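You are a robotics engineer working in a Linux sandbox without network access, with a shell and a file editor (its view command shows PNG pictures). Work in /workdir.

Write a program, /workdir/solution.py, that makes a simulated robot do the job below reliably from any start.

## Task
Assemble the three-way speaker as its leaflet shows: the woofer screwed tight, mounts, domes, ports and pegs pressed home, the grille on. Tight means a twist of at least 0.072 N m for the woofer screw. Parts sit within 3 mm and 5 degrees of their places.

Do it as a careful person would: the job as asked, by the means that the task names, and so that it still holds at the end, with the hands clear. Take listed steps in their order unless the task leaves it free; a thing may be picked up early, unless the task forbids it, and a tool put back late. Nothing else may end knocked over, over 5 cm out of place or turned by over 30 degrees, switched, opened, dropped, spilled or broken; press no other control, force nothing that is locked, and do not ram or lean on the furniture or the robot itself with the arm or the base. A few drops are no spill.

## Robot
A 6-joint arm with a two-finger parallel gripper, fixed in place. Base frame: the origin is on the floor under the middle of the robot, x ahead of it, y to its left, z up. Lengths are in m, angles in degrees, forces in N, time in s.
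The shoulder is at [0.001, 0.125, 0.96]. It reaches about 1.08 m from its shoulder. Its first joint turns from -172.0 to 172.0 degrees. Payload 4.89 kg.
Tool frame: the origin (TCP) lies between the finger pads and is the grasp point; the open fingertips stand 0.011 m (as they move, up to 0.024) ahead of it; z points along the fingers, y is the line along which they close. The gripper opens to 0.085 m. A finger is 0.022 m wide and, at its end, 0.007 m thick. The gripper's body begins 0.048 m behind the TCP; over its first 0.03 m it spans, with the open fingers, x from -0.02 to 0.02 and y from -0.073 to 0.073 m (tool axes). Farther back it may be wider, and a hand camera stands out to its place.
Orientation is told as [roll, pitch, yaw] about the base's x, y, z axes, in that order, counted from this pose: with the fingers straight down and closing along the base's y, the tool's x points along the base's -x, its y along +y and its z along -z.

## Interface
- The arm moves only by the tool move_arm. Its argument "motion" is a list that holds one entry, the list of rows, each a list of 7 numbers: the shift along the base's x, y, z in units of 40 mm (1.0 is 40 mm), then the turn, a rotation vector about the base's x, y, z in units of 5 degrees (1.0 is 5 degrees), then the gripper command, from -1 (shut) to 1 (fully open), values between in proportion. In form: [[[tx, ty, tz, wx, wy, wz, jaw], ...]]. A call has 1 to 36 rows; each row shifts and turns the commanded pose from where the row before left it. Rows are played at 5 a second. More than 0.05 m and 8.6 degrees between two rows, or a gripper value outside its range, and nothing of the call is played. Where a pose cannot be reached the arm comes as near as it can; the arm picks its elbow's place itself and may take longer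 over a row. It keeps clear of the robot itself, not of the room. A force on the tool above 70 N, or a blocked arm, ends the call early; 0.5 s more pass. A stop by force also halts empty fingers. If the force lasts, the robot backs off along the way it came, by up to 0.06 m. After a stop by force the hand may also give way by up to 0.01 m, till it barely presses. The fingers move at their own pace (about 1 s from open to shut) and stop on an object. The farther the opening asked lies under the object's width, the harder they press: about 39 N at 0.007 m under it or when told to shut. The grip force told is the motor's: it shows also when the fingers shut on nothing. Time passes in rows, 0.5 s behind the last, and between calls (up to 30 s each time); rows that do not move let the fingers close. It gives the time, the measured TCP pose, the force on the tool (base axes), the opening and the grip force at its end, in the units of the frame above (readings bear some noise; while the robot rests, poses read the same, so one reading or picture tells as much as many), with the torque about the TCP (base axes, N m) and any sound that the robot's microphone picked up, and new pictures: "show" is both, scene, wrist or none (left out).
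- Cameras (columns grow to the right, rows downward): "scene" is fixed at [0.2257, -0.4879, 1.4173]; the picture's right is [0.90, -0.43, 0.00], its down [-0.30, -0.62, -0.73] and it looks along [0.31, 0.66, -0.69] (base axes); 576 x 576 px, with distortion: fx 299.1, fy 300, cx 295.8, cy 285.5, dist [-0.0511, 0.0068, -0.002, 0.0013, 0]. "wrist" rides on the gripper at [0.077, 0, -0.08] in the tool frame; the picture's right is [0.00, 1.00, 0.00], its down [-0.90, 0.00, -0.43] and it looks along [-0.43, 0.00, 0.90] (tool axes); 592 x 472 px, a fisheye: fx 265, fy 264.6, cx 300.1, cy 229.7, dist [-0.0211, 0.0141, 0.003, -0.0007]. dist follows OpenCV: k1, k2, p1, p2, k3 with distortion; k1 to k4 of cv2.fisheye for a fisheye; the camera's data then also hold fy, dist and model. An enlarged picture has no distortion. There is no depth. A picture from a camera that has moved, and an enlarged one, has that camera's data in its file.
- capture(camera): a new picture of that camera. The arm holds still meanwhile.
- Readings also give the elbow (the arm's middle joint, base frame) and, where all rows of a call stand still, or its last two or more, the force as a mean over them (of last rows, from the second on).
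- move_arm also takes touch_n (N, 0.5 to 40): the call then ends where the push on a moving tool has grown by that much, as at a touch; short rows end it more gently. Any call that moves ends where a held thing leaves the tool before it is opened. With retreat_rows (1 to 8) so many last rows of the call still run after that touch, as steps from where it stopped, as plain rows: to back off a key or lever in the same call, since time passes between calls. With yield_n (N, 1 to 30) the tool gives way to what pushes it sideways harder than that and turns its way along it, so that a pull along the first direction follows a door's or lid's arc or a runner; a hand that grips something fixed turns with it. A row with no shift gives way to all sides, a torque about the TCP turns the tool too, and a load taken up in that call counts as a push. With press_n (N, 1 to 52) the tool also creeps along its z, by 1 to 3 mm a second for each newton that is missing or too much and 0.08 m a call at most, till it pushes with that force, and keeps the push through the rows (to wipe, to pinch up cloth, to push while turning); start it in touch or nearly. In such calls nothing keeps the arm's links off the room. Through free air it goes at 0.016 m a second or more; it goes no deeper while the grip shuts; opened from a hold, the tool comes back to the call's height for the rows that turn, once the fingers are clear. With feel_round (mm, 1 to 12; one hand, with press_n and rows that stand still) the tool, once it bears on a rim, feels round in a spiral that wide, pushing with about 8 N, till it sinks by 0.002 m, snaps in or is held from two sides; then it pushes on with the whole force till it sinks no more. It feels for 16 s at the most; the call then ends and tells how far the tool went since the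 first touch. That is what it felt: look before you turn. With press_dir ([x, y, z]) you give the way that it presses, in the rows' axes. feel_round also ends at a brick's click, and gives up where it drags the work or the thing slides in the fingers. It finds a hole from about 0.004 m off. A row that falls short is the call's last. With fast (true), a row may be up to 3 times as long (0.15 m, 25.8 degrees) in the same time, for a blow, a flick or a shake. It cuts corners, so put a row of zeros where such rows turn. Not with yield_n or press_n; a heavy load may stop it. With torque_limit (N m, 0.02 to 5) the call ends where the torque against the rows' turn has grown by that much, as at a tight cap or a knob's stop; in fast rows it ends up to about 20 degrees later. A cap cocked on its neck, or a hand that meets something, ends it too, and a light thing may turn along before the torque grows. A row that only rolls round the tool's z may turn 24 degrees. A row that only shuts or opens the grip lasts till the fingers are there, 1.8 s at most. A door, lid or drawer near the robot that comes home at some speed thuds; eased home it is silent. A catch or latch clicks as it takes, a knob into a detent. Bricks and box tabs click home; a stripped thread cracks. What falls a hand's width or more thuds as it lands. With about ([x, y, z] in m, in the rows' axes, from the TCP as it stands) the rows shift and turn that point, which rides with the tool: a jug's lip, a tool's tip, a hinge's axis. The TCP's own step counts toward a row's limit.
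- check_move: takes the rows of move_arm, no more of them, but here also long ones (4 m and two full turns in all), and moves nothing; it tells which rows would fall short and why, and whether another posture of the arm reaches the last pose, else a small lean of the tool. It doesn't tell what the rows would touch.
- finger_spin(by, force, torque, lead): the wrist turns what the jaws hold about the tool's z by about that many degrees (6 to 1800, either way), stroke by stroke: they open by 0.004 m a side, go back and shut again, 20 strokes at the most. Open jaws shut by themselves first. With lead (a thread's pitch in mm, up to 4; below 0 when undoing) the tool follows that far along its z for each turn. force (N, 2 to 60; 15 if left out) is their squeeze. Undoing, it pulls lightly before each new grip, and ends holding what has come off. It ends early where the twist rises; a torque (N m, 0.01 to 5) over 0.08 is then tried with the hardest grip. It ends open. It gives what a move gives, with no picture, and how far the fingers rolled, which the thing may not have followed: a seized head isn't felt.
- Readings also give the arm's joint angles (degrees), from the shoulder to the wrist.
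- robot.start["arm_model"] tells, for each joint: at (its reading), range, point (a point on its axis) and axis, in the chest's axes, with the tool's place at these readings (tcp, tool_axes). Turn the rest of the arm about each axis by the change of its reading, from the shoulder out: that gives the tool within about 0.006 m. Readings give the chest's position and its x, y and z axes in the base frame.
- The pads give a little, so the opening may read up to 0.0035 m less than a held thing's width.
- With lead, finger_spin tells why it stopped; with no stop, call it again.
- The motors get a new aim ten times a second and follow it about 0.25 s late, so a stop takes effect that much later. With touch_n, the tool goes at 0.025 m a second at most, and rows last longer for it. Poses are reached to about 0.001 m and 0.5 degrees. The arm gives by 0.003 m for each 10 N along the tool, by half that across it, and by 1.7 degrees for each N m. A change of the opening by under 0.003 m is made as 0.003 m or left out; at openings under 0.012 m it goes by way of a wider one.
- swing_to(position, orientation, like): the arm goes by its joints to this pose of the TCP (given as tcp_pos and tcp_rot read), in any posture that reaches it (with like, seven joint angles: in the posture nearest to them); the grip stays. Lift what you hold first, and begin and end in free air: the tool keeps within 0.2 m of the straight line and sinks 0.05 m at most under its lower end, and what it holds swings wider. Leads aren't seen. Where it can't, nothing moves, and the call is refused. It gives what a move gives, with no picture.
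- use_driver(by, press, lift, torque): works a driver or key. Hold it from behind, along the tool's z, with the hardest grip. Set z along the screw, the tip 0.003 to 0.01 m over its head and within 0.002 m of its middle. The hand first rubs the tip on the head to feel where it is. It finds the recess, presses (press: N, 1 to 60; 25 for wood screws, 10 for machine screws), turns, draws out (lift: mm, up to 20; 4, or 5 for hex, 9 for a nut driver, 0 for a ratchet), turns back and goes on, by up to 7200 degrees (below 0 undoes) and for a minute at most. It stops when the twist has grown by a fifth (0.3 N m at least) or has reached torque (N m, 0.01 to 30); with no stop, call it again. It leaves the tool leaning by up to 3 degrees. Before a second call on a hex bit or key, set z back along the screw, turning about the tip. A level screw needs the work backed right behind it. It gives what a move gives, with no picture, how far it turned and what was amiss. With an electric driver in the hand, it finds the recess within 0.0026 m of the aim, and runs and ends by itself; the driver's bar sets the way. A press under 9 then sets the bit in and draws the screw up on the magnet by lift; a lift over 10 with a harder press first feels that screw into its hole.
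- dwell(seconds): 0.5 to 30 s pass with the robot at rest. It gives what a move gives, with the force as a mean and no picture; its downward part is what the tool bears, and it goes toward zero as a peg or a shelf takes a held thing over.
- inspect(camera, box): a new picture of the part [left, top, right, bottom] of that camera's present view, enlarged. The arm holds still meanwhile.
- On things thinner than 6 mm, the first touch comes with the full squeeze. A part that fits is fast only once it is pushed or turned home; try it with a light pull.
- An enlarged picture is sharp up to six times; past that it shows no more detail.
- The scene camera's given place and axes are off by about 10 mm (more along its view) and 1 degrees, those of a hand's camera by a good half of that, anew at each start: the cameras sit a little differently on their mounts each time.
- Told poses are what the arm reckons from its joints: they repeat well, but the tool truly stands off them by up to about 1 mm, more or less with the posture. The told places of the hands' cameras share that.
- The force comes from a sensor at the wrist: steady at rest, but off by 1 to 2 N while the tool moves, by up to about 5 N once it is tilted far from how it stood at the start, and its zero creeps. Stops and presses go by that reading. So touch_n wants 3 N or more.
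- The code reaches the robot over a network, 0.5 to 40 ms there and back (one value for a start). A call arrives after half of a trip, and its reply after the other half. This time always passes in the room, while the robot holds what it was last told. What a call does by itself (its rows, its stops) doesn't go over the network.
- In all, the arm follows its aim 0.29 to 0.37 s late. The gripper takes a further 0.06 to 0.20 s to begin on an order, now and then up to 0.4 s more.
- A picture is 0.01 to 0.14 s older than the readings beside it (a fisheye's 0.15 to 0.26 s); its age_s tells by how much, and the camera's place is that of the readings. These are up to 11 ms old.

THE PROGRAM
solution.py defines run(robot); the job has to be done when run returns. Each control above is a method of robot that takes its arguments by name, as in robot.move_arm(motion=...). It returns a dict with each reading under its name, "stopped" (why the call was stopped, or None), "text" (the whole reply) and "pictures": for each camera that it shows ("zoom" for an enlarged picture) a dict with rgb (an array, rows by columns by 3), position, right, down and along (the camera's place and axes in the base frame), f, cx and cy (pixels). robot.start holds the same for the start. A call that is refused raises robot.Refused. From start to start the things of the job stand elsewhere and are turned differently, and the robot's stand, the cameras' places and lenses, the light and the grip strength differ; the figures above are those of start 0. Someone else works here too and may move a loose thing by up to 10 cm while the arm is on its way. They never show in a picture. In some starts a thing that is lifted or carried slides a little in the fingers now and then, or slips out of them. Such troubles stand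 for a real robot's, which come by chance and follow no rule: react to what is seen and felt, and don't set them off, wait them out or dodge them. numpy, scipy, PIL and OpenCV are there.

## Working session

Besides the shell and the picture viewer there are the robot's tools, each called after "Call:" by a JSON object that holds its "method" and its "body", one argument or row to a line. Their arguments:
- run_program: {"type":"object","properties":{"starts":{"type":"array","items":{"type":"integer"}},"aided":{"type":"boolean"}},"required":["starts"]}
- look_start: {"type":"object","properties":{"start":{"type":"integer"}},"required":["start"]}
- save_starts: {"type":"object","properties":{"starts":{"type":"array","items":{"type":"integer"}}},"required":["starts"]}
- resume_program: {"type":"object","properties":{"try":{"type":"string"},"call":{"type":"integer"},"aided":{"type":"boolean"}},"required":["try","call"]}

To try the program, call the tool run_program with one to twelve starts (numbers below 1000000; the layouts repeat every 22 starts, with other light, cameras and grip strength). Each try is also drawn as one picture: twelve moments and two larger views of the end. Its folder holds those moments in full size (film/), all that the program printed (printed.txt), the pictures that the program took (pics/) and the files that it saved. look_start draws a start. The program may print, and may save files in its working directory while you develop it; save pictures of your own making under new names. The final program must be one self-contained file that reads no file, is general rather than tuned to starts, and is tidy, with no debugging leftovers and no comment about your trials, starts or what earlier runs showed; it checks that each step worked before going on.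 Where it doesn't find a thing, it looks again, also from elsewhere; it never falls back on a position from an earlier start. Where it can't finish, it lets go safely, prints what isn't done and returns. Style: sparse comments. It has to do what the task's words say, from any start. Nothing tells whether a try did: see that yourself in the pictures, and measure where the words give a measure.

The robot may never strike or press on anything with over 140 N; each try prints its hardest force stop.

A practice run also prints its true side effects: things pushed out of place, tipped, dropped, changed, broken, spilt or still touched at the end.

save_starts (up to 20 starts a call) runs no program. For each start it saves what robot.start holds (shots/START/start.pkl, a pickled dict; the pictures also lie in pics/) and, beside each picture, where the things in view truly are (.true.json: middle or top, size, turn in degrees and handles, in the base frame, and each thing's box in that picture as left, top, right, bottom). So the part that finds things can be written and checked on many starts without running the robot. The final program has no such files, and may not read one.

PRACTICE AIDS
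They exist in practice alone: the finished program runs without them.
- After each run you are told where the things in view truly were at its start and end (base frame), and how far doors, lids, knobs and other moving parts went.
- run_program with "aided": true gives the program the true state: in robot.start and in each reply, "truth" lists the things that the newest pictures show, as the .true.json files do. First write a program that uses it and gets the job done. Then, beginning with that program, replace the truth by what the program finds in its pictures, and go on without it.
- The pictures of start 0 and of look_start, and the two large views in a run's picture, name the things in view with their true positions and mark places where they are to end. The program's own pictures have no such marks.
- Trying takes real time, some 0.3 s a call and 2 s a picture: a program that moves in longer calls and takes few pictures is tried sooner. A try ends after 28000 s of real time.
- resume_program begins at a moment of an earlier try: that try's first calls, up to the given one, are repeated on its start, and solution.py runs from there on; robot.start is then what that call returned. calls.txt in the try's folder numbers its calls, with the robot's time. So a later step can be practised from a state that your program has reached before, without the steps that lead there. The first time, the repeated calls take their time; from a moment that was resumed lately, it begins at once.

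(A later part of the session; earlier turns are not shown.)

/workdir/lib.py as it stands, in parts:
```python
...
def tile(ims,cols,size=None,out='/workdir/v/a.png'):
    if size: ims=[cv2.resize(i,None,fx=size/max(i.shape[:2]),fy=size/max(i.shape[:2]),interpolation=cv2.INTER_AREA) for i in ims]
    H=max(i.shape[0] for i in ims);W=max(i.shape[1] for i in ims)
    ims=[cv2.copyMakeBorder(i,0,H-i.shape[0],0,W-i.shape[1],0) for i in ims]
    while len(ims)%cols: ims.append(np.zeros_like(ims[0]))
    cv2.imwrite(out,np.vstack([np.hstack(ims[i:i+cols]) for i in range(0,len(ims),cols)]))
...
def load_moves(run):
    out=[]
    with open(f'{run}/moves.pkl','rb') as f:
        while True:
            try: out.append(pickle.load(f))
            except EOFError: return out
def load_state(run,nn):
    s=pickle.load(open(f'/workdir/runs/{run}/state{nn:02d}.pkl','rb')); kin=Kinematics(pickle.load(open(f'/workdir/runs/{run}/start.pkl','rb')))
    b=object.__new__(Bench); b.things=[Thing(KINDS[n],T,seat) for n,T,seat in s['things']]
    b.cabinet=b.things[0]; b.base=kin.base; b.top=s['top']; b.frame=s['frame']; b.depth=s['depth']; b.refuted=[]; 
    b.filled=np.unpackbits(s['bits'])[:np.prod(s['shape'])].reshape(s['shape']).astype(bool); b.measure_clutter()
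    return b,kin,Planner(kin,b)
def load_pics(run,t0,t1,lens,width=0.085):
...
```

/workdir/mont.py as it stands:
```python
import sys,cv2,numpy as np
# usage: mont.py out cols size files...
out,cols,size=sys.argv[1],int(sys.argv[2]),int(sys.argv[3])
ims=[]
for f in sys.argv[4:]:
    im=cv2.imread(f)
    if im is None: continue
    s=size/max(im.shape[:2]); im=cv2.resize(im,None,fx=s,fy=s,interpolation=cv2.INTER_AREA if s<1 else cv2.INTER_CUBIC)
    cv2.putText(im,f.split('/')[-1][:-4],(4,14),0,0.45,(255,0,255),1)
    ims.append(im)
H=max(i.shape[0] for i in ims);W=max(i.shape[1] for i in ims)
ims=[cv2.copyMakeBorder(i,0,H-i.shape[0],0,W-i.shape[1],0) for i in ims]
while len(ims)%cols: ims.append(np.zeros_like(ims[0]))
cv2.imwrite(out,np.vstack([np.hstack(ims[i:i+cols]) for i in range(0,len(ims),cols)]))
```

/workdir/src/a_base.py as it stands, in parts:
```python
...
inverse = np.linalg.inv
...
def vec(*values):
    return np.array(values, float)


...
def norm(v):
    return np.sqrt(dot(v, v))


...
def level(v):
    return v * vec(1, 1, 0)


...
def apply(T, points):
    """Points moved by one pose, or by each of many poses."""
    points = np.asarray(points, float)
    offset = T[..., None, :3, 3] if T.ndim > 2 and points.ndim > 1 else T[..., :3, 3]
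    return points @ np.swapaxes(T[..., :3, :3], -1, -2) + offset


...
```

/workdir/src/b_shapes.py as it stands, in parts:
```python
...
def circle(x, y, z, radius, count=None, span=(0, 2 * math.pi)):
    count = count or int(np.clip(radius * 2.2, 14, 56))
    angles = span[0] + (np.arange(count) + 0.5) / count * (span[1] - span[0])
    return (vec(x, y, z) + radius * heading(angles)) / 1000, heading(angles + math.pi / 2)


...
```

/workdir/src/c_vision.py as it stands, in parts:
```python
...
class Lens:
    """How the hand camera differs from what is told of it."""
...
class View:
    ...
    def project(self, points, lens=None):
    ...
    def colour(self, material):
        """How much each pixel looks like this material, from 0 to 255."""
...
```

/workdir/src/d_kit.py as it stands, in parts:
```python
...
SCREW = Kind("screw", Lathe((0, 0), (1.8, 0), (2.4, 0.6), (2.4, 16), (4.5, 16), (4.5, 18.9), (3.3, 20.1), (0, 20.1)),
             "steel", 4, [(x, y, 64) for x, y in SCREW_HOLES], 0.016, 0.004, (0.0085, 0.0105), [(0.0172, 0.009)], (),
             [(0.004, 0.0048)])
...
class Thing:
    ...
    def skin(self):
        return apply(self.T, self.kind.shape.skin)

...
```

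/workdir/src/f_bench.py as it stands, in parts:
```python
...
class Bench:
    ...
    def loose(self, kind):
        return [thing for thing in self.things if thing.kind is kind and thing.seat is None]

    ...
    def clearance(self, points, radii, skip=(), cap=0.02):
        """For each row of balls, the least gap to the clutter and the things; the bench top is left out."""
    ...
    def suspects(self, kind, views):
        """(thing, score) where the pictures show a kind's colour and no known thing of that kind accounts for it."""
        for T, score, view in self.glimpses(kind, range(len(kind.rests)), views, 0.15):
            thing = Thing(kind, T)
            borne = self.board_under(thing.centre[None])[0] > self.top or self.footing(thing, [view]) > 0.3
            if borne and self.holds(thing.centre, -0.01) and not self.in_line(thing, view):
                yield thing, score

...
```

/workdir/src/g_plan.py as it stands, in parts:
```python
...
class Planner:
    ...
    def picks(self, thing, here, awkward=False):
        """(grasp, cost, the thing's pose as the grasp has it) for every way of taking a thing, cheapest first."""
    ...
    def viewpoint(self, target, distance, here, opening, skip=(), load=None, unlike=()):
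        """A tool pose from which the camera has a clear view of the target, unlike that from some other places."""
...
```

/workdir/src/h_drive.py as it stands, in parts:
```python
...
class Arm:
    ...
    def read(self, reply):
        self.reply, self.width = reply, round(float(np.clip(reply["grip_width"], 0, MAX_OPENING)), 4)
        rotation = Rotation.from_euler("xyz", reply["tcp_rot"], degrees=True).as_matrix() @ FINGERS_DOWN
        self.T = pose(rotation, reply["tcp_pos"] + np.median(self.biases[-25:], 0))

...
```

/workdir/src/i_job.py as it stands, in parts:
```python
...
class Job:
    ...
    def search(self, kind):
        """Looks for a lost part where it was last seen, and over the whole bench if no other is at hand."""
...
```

View /workdir/v/m.jpg

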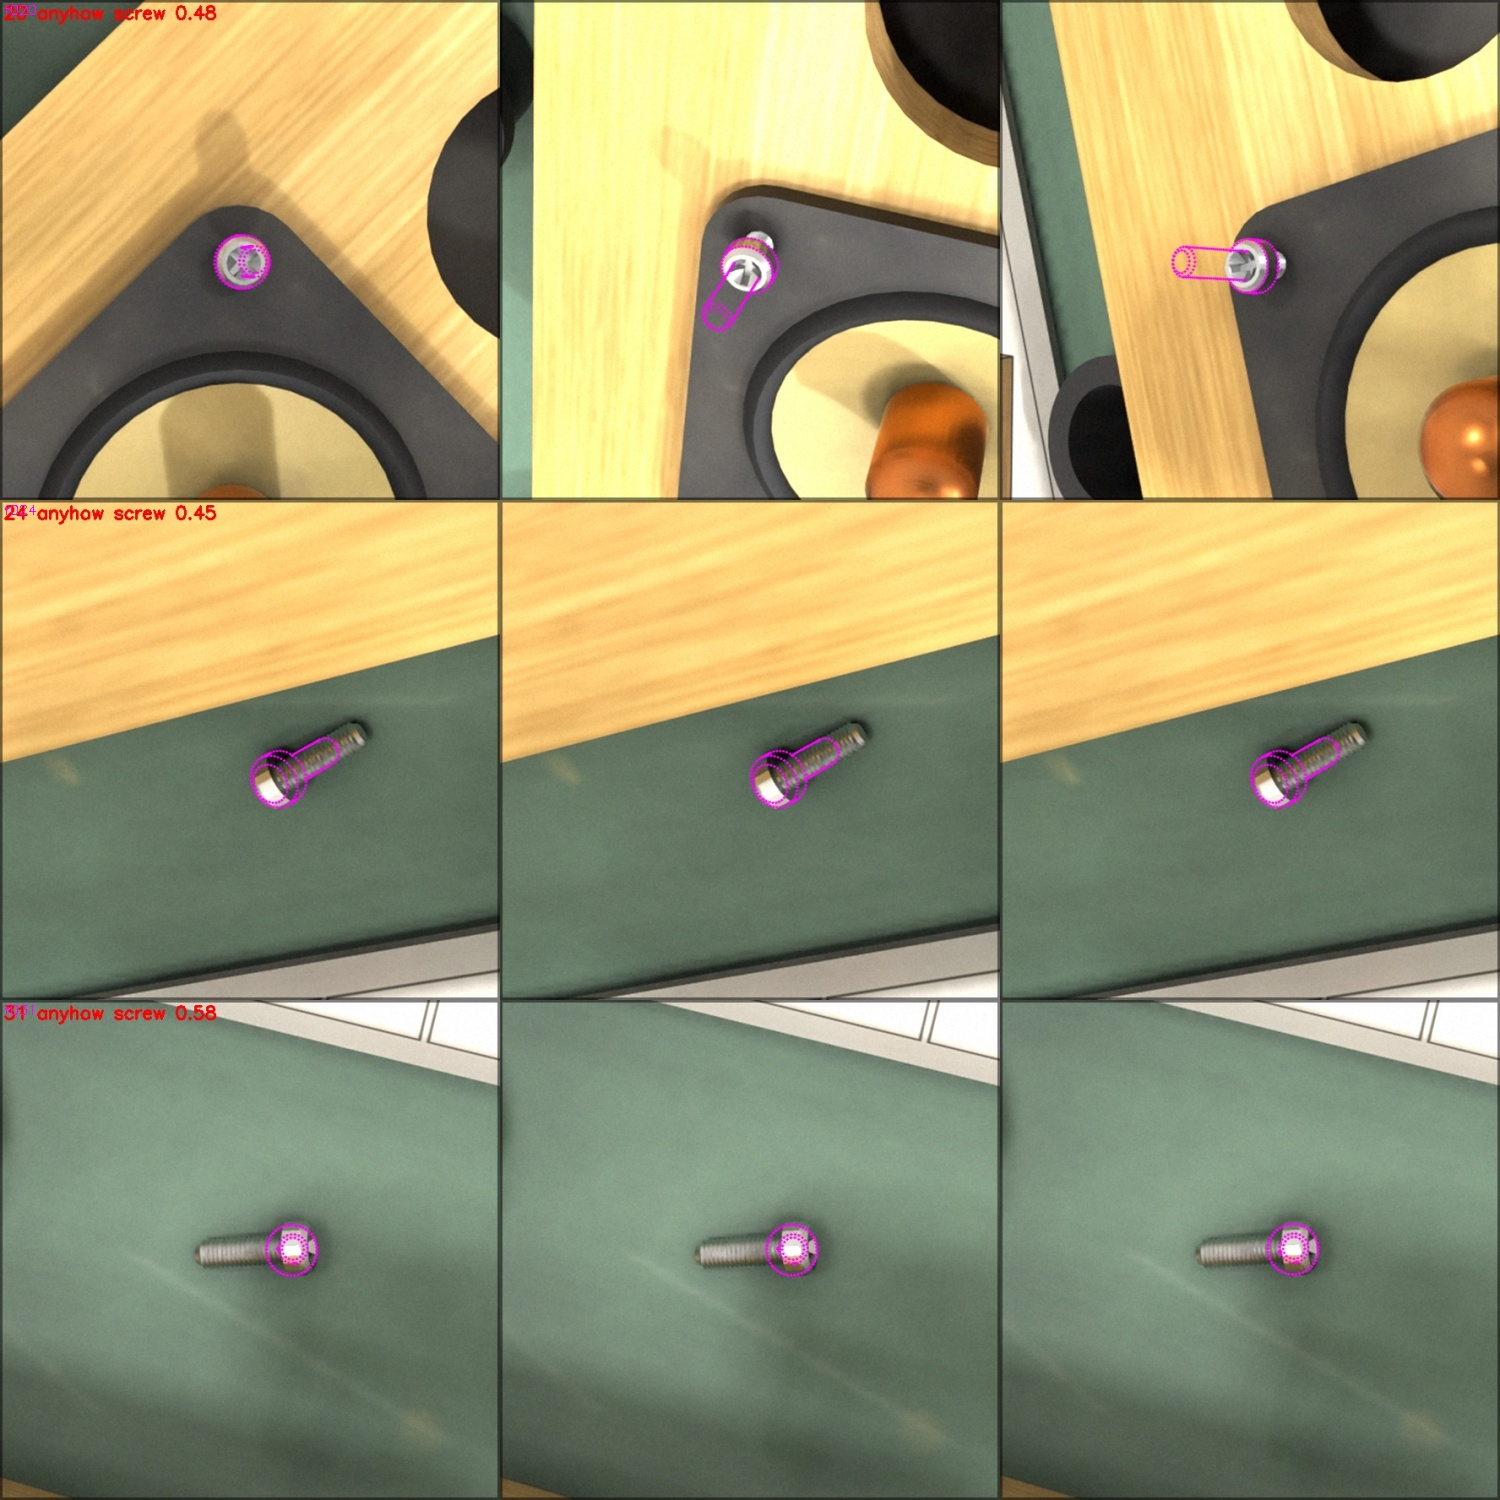

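```bash
cd /workdir && export OMP_NUM_THREADS=1 OPENBLAS_NUM_THREADS=1 && ls runs/043_start101/state* && cat > t73.py <<'E'
from lib import *
b,kin,pl=load_state('043_start101',17)
for t in b.things:
    if t.kind is SCREW: print(t.centre,t.T[:3,2],t.seat,b.clearance(t.skin[None],0.0,[t]))
here=load_moves('runs/043_start101')[-1]['T']
for t in b.loose(SCREW):
    print(len(pl.picks(t,here)),len(pl.picks(t,here,True)))
    for d in (.2,.26,.32):
        try: print(pl.viewpoint(t.centre,d,here,0.02)[:3,3])
        except Trouble as e: print(d,e)
H=np.where(b.filled.any(-1),b.filled.shape[2]-np.argmax(b.filled[...,::-1],-1),0)
im=cv2.applyColorMap((H.T[::-1]*4).astype(np.uint8),cv2.COLORMAP_JET); im=cv2.resize(im,None,fx=5,fy=5,interpolation=cv2.INTER_NEAREST)
for t in b.things:
    for p in (apply(inverse(b.frame),t.skin)-b.ORIGIN)/b.CELL: cv2.circle(im,(int(p[0]*5),int((H.shape[1]-p[1])*5)),1,(255,255,255) if t.kind is not SCREW else (0,0,255),-1)
cv2.imwrite('v/a.png',im)
E
python3 t73.py; ./lg 043_start41 250 470 | cut -c1-170 | head -70
```

```text
runs/043_start101/state17.pkl
runs/043_start101/state18.pkl
runs/043_start101/state19.pkl
[0.6806 0.4328 0.7981] [ 0.0282 -0.0032  0.9996] [-0.025  0.037  0.064] [0.0002]
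[0.6281 0.4851 0.798 ] [0.0001 0.0223 0.9998] [-0.099  0.037  0.064] [0.0001]
[0.7908 0.4585 0.7165] [-0.1307 -0.0254 -0.9911] None [0.02]
0 0
0.2 no place to look from
[0.7841 0.4096 0.8672]
[0.7883 0.4024 0.9266]
254.9 #19 regauge screw q 0.72 d [0.29 0.02 0.24] rot [-0.08 -0.04 0. ]
254.9 #20 regauge screw q 0.78 d [0.34 -0.03 -0.04] rot [-1.77 -1.85 0.01]
258.4 insert screw depth 7.417 of 7.5 off [-0.13 -0.2 0.08] [-0.9, -0.2, 0.6]
261.0 #23 sight screw q 0.84 d [-0.05 0.06 -0.13] rot [-1. -0.44 -0. ] rise 4.37 astray 0.11 tilt [-0.41 1.02]
261.0 ===== screw 3 set in
261.0 plan screw direct False cost 0.57/3.15 grasp 0.50 w 9/20 lean 0>0 r 0.86>0.63 z 722.5
266.7 #24 examine screw q 0.37 d [-1.4 -1.45 0. ] rot [0. 0. -0.57]
272.8 grip screw width 0.0088 miss [0.03 0.52 -0.14] left 0 air 0.1641
292.5 #25 anyhow screw q 0.46 d [0. 0. 0.] rot [0. 0. 0.] axis [0.68 -0.72 0.14] at [52.18 127.03 3.18] evidence 0.41167754 mat 0.9987
292.5 plan screw direct False cost 1.05/3.59 grasp 0.85 w 9/20 lean 8>8 r 0.86>0.63 z 722.5
307.9 #26 examine screw q 0.39 d [1.17 0.75 0. ] rot [0. -0. -1.7]
314.2 grip screw width 0.0088 miss [-0.38 -0.29 0.24] left 1.459 air 0.2894
344.2 #27 anyhow screw q 0.51 d [0. 0. 0.] rot [0. 0. 0.] axis [-0.72 0.68 0.14] at [73.55 104.04 3.18] evidence 0.4543791 mat 0.9681
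344.2 plan screw direct False cost 1.02/3.47 grasp 0.25 w 9/20 lean 0>0 r 0.57>0.63 z 722.5
358.6 #28 examine screw q 0.37 d [-1.33 -0.01 0. ] rot [-0. -0. 2.39]
364.8 grip screw width 0.0088 miss [0.37 -0.02 0.2 ] left 1.462 air 0.1981
379.7 plan screw direct True cost 2.38/2.80 grasp 1.10 w 9/20 lean 67>15 r 0.63>0.64 z 792.3
384.4 #29 examine screw q 0.37 d [-0.24 0.31 0. ] rot [-0. 0. 0.24]
390.4 grip screw width 0.0088 miss [0.28 0.18 -0.23] left 0 air 1.081
398.4 #30 regauge screw q 0.72 d [0.27 0.32 0.52] rot [0.12 -0.12 0. ]
398.4 #31 regauge screw q 0.77 d [0.63 0.3 0.52] rot [1.54 -1.5 0. ]
402.0 insert screw depth 7.684 of 7.5 off [0.18 -0.1 -0.18] [-0.7, 0.0, -0.2]
404.6 #34 sight screw q 0.85 d [-0.25 0.07 0.22] rot [0.71 -0.8 0. ] rise 4.72 astray 0.27 tilt [-0.82 -0.68]
404.6 ===== screw 4 set in
404.6 plan screw direct False cost 2.82/4.58 grasp 0.98 w 9/20 lean 22>22 r 0.84>0.62 z 722.5
413.6 #35 examine screw q 0.46 d [-0.5 -0.31 0. ] rot [-0. -0. -0.37]
425.6 TROUBLE the fingers met something over the screw
425.6 plan screw direct False cost 3.16/4.75 grasp 0.98 w 9/20 lean 22>22 r 0.84>0.62 z 722.5
433.6 #36 examine screw q 0.43 d [0.14 0.06 0. ] rot [0. 0. -0.11]
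438.9 grip screw width 0.0076 miss [-0.43 -0.21 -0.31] left 3.258 air -0.1206
462.0 #37 anyhow screw q 0.49 d [0. 0. 0.] rot [0. 0. 0.] axis [-0.66 0.74 0.14] at [71.88 101. 3.16] evidence 0.47939 mat 0.9735
462.0 plan screw direct False cost 3.23/5.05 grasp 1.28 w 9/20 lean 22>22 r 0.84>0.63 z 722.5
```

View /workdir/v/a.png

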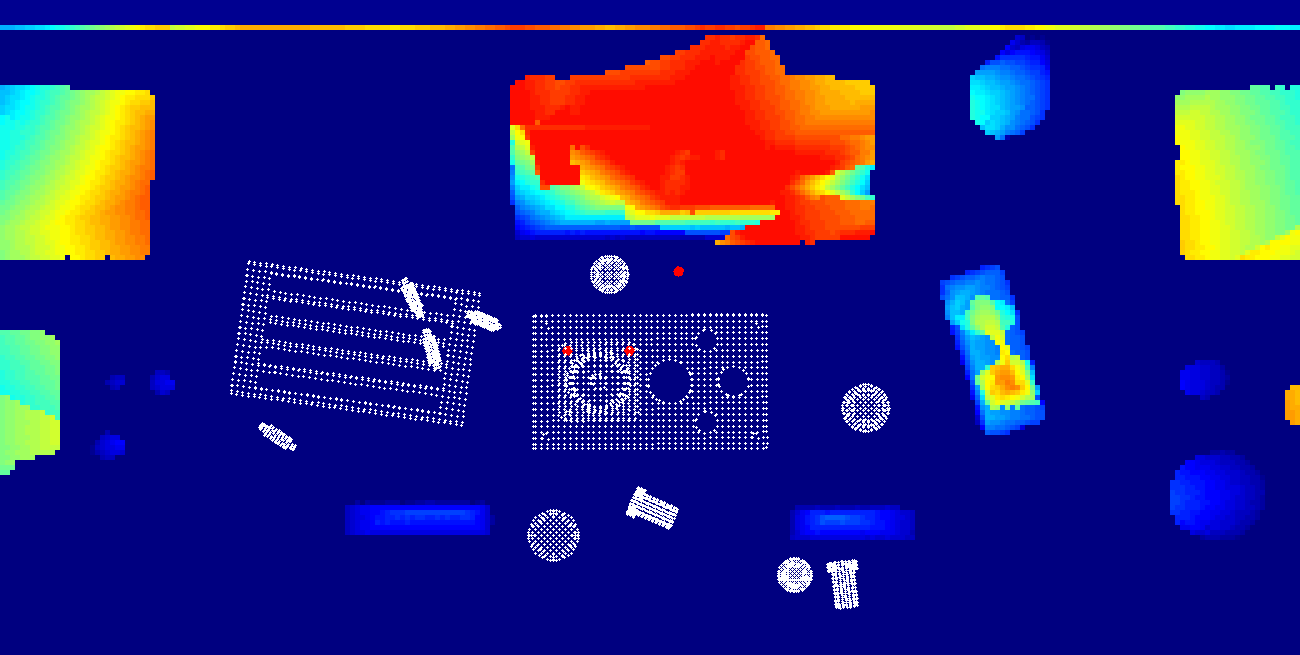

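```bash
cd /workdir && awk '$1>=440 && $1<=560' runs/043_start27/log.txt | grep -v "register\|move {" | cut -c1-200 | sed 's/  */ /g' | cut -d' ' -f2,4- | head -60; ls runs/043_start101/film | head -20
```

```text
450.3 stroke 338 of 338 0.07 None 0.0088 clear 0.7 M [0.07, -0.12, -0.01] F [-0.7, -0.6, -1.7] None
463.2 stroke 337 of 338 0.07 None 0.0088 clear 0.9 M [0.07, -0.02, 0.02] F [-0.2, -0.6, 0.4] None
474.3 stroke 337 of 338 0.07 None 0.0088 clear 0.5 M [0.16, 0.09, 0.03] F [-3.1, 0.0, 0.3] None
483.9 stroke 212 of 338 0.07 stopped in row 13: the torque grew by th 0.0088 clear 0.7 M [0.03, -0.06, 0.01] F [2.5, -1.1, 0.6] None
490.4 stroke 17 of 36 0.08 stopped in row 6: the torque grew by the 0.0088 clear 0.5 M [0.01, -0.08, -0.07] F [-0.5, 0.0, 0.2] None
498.1 stroke 12 of 36 0.115 stopped in row 5: the torque grew by the 0.0088 clear 1 M [0.12, -0.01, -0.08] F [0.6, -0.7, 0.1] None
505.6 stroke 11 of 36 0.08 stopped in row 5: the torque grew by the 0.0088 clear 1 M [0.08, -0.14, -0.09] F [-0.1, -0.4, 0.4] None
507.9 #46 sight screw q 0.63 d [ 0.28 -0.07 1.14] rot [0.39 0.69 0. ] rise 1.14 astray 0.35 tilt [0.76 0.22]
507.9 TROUBLE the screw is not tight
510.5 #48 sight screw q 0.72 d [-0.08 0.2 -0.44] rot [ 0.29 -0.25 0. ] rise 0.7 astray 0.24 tilt [ 0.79 -0.16]
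510.5 tighten: sweep 337.5 lean 0
515.1 floor [-0.48 0.27 0.63] [-0.3, -0.3, 1.2]
517.7 stroke 11 of 338 0.07 stopped in row 3: the torque grew by the 0.0088 clear 0.7 M [0.09, -0.03, -0.09] F [1.1, 0.6, 0.3] None
521.9 stroke 11 of 36 0.08 stopped in row 5: the torque grew by the 0.0088 clear 0.6 M [0.12, 0.01, -0.09] F [0.5, -0.6, 0.6] None
526.3 stroke 14 of 36 0.115 stopped in row 6: the torque grew by the 0.0088 clear 0.5 M [0.12, -0.06, -0.08] F [-0.3, -0.2, 0.4] None
529.9 stroke 8 of 36 0.08 stopped in row 4: the torque grew by the 0.0088 clear 0.5 M [0.02, -0.05, -0.11] F [-0.4, -0.1, 0.4] None
532.4 #50 sight screw q 0.68 d [ 0.29 -0.05 0.89] rot [0.34 0.69 0. ] rise 0.89 astray 0.36 tilt [0.73 0.25]
532.4 checkpoint 14 cpu 109 MB 526
532.4 ===== screw 2 tight
535.8 #52 sight screw q 0.78 d [-0.05 -0.23 0.91] rot [-0.1 0.04 -0. ] rise 5.08 astray 0.32 tilt [-0.32 1.34]
535.8 tighten: sweep 330 lean 0
540.2 floor [-0.08 -0.22 0.32] [-0.3, -0.8, 1.1]
546.4 stroke 330 of 330 0.07 None 0.0088 clear 0.4 M [0.02, -0.13, 0.0] F [-0.5, -0.5, -1.4] None
559.7 stroke 330 of 330 0.07 None 0.0088 clear 0.9 M [0.06, -0.07, 0.01] F [-0.5, -0.3, 0.5] None
00_0s.png
01_34s.png
02_53s.png
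03_79s.png
04_133s.png
05_171s.png
06_204s.png
07_257s.png
08_323s.png
09_407s.png
10_482s.png
11_585s.png
```

```bash
cd /workdir && python3 - <<'E'
import glob,re,numpy as np
R=[]
for f in sorted(glob.glob('runs/0[34]*_start*/log.txt')):
    L=open(f).read().split('\n'); last=False
    for l in L:
        if ' stroke ' in l: last=True
        elif 'sight screw' in l and last:
            R.append(float(re.search(r'rise (\S+)',l).group(1))); last=False
R=np.array(R); print(len(R),np.percentile(R,[0,1,10,50,90,99,100]),np.sort(R)[-8:])
E
grep -h "TROUBLE" runs/03[5-9]*_start*/log.txt runs/04*_start*/log.txt | sed 's/.*TROUBLE//; s/row [0-9]*/row/' | sort | uniq -c | sort -rn; grep -n -B8 "does not lie still" runs/0[34]*/log.txt | grep "examine\|TROUBLE" | cut -c1-150
```

```text
     18  the screw could not be taken where it was
     15  the screw is not tight
     13  stopped in row: the held thing left the tool
     12  the fingers met something over the screw
     12  no place to look from
      8  the screw was not gripped
      7  the midrange mount is not where it was
      5  the screw slid in the fingers
      5  the screw is not where it was
      4  rehearsed drop of grille
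      3  the tweeter mount is not where it was
      3  the peg is not where it was
      3  rehearsed drop of woofer
      3  rehearsed drop of tweeter dome
      3  rehearsed drop of screw
      3  rehearsed drop of peg
      3  no loose tweeter mount was found
      3  no loose tweeter dome was found
      2  the screw does not lie still
      2  the midrange dome is not where it was
      2  rehearsed drop of tweeter mount
      1  the woofer slid in the fingers
      1  the tweeter mount was not gripped
      1  the peg slid in the fingers
      1  the grille is not where it was
      1  the fingers met something over the grille
      1  rehearsed drop of port
      1  rehearsed drop of midrange mount
      1  no loose peg was found
      1  no loose midrange mount was found
      1  no loose grille was found
runs/038_start35/log.txt-151- 305.0   626    #33 examine screw q 0.51 d [-0.87  1.06  0.  ] rot [ -0.    -0.   -10.16]
runs/038_start35/log.txt-153- 309.4   632    #34 examine screw q 0.64 d [-3.09  1.96  0.  ] rot [  -0.     -0.   -172.84]
runs/038_start35/log.txt-155- 313.5   639    #35 examine screw q 0.62 d [ 2.85 -1.6   0.  ] rot [  0.     0.   172.75]
runs/038_start35/log.txt:156: 313.5   639 TROUBLE the screw does not lie still
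runs/038_start56/log.txt-125- 189.1   449    #15 examine screw q 0.38 d [-0.69  0.76  0.  ] rot [  0.    0.  175.8]
runs/038_start56/log.txt-127- 196.0   459    #16 examine screw q 0.31 d [0.43 1.34 0.  ] rot [  0.    -0.   178.54]
runs/038_start56/log.txt-129- 201.5   467    #17 examine screw q 0.42 d [-0.4  -1.17  0.  ] rot [ -0.    -0.   178.46]
runs/038_start56/log.txt:130: 201.5   467 TROUBLE the screw does not lie stillTraceback (most recent call last):
  File "<stdin>", line 8, in <module>
AttributeError: 'NoneType' object has no attribute 'group'
```

View /workdir/runs/043_start101/film.png

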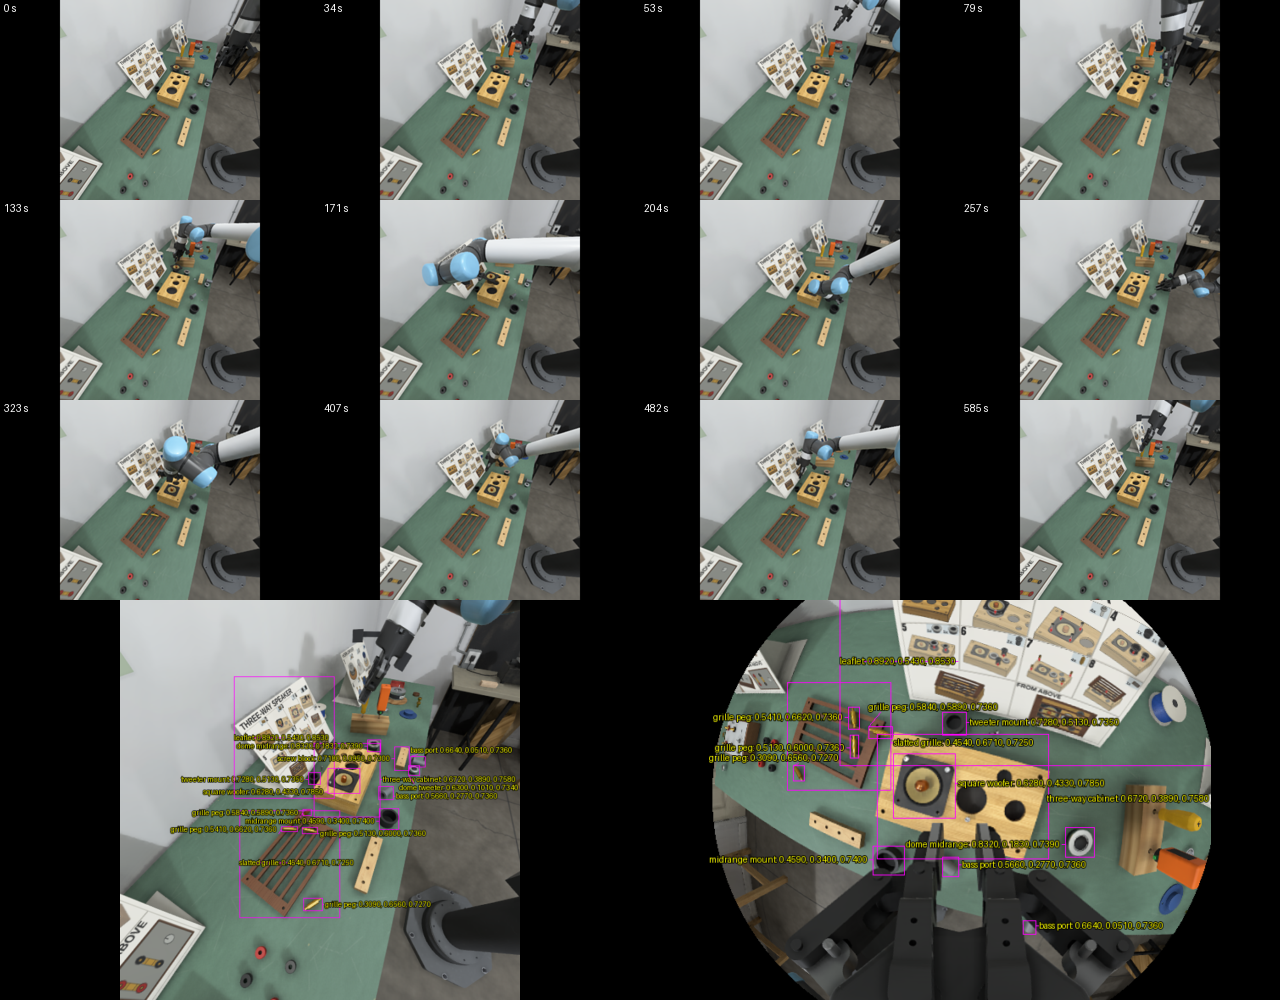

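```bash
cd /workdir && python3 - <<'E'
import glob,re,numpy as np
R=[]
for f in sorted(glob.glob('runs/0[34]*_start*/log.txt')):
    L=open(f).read().split('\n'); last=False
    for l in L:
        if ' stroke ' in l: last=True
        elif 'sight screw' in l and last:
            m=re.search(r'rise (\S+)',l); last=False
            if m: R.append(float(m.group(1)))
R=np.array(R); print(len(R),np.percentile(R,[0,1,10,50,90,99,100]),np.sort(R)[-18:])
E
grep -c "the screw is not tight" runs/0[34]*/log.txt | grep -v ":0"; python3 mont.py v/m.jpg 3 450 runs/038_start35/f03[345].jpg runs/038_start56/f01[567].jpg
```

```text
123 [-5.19   -5.1156 -1.818  -0.41    0.19    0.835   1.14  ] [0.08 0.12 0.15 0.16 0.19 0.19 0.26 0.29 0.31 0.4  0.4  0.45 0.48 0.49
 0.62 0.64 0.89 1.14]
runs/037_start29/log.txt:1
runs/038_start33/log.txt:1
runs/038_start56/log.txt:12
runs/043_start27/log.txt:1
```

View /workdir/v/m.jpg

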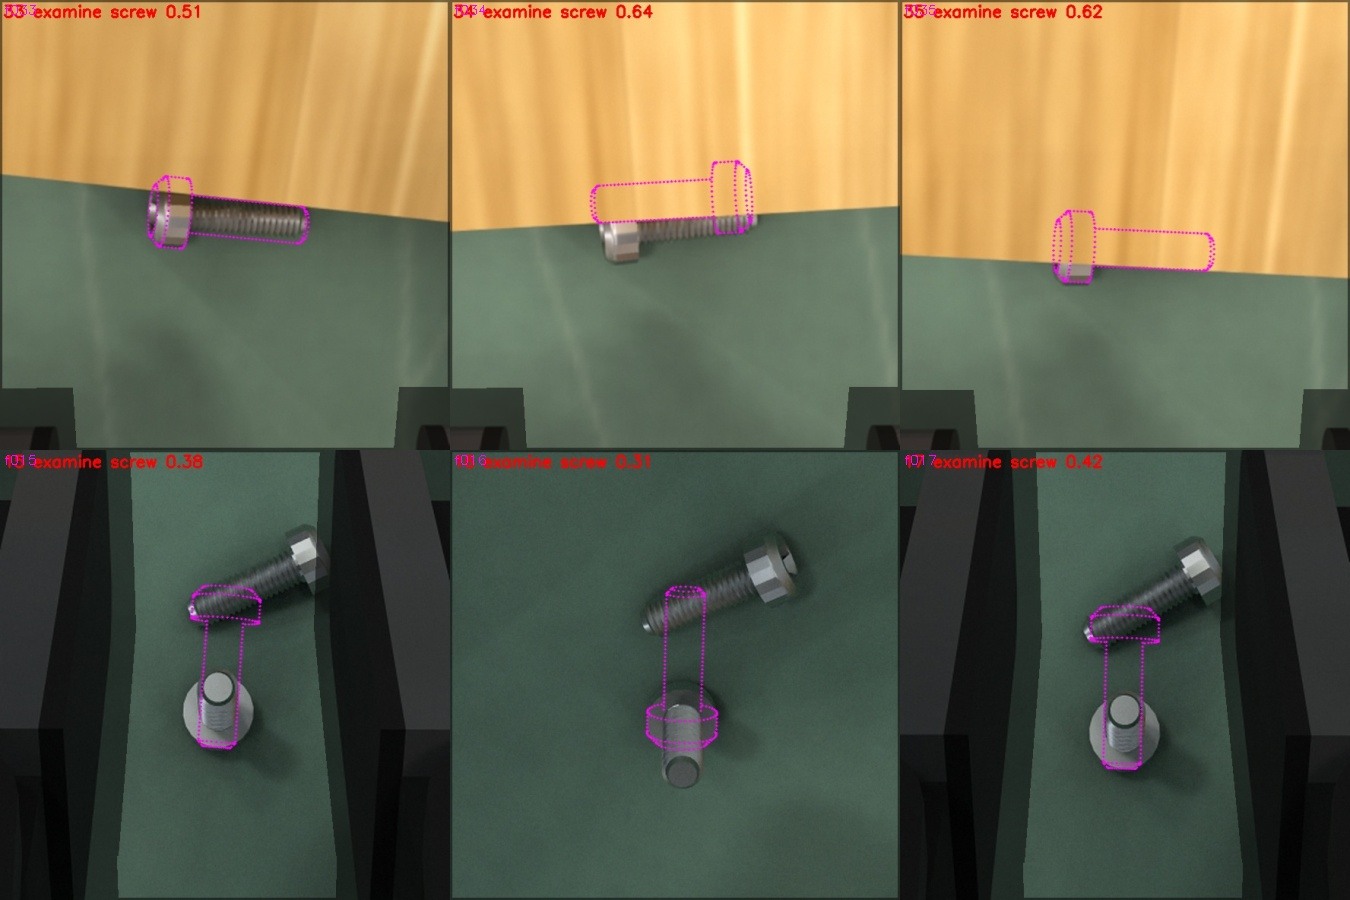

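```bash
cd /workdir && export OMP_NUM_THREADS=1 && cat > t74.py <<'E'
from lib import *
s=pickle.load(open('runs/043_start101/state18.pkl','rb')); lens=Lens(*s['lens'])
V=load_pics('043_start101',266,275,lens)+load_pics('043_start101',352,357,lens)
print([(v.name,v.time) for v in V])
tile([v.rgb[...,::-1] for v in V if v.fisheye is None][:2],2,750)
E
python3 t74.py; awk '$1>=258 && $1<=275' runs/043_start101/log.txt | cut -c1-200
```

```text
[('172_zoom.json', 271.7), ('173_wrist.json', 271.7), ('206_zoom.json', 355.7), ('207_wrist.json', 355.7)]
 258.5   457 grip screw width 0.0088 miss [ 0.57  0.55 -0.04] left 0 air 1.078
 264.0   462 DROPPED screw 0.5264 12 27 [0.64 0.47 0.93] [-0.08  0.03  0.21] None
 266.3   463 TROUBLE rehearsed drop of screw
 271.7   468    cand screw [546. 285. 723.] 0.39 0.42 0.46 0.97
 271.7   468    cand screw [795. 446. 723.] 0.32 0.26 0.93 0.46
 271.7   468    cand screw [789. 390. 723.] 0.32 0.62 0.58 0.5
```

View /workdir/v/a.png

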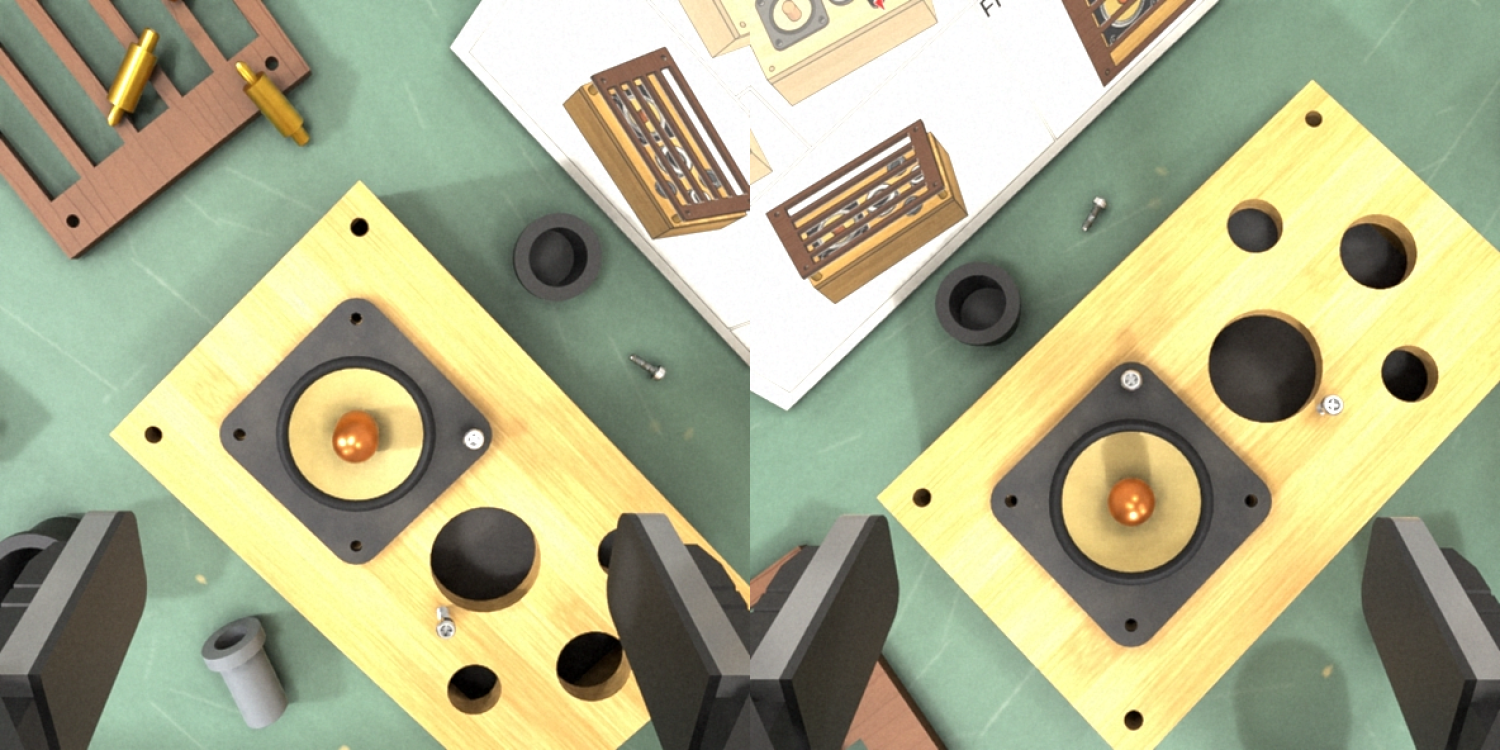

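```bash
cd /workdir && export OMP_NUM_THREADS=1 && cat > t74.py <<'E'
from lib import *
s=pickle.load(open('runs/043_start101/state18.pkl','rb')); lens=Lens(*s['lens'])
b,kin,pl=load_state('043_start101',18)
b.things=[t for t in b.things if not(t.kind is SCREW and norm(t.centre-vec(.747,.148,.723))<.01)]
V=load_pics('043_start101',266,275,lens)+load_pics('043_start101',352,357,lens)
ims=[]
for v in (V[0],V[2]):
    S=sorted(b.suspects(SCREW,[v]),key=second,reverse=True)
    im=cv2.cvtColor(v.colour('steel'),cv2.COLOR_GRAY2BGR); seen=[]
    for t,sc in S:
        if all(norm(level(t.centre-c))>.009 for c in seen) and len(seen)<14:
            seen.append(t.centre); print(round(float(sc),2),np.round(apply(inverse(b.cabinet.T),t.centre)*1000),round(t.T[2,2],1))
            u=v.project(t.centre).astype(int); cv2.circle(im,u,12,(0,0,255)); cv2.putText(im,str(len(seen)),u+12,0,.5,(0,255,255))
    ims.append(im); print()
tile(ims,2,750)
E
python3 t74.py
```

```text
0.68 [ 43. 130.  10.] -1.0
0.51 [ 22. 171.  10.] -1.0
0.5 [-152.  169.    4.] 0.1
0.48 [-22.  37.  86.] -1.0
0.42 [  21. -148.   10.] 1.0
0.41 [  -7. -170.    4.] 0.1
0.41 [ -17. -141.    4.] 0.1
0.4 [ -17. -127.   10.] 1.0
0.4 [ 24. 124.  10.] 1.0
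0.39 [ -17. -167.    4.] 0.1
0.37 [-23. 138.   4.] 0.1
0.37 [-62. 123.   4.] 0.1
0.37 [-63. 137.   4.] 0.1
0.37 [ -9. 170.   4.] 0.1

0.68 [ 42. 130.  10.] -1.0
0.53 [115. 167.  10.] 1.0
0.52 [-156.  164.   10.] 1.0
0.5 [107. 172.   4.] 0.1
0.44 [ 27. 122.  10.] 1.0
0.38 [ 32. -33.  86.] -1.0
0.38 [-66. 142.   4.] 0.1
0.37 [-52. 156.   4.] 0.1
0.37 [ 91. 172.   4.] 0.1
0.37 [-30. 149.   4.] 0.1
0.37 [-26. 135.   4.] 0.1
0.37 [59. 53. 86.] 1.0
0.36 [-65. 127.   4.] 0.1
0.35 [ 12. 170.   4.] 0.1
```

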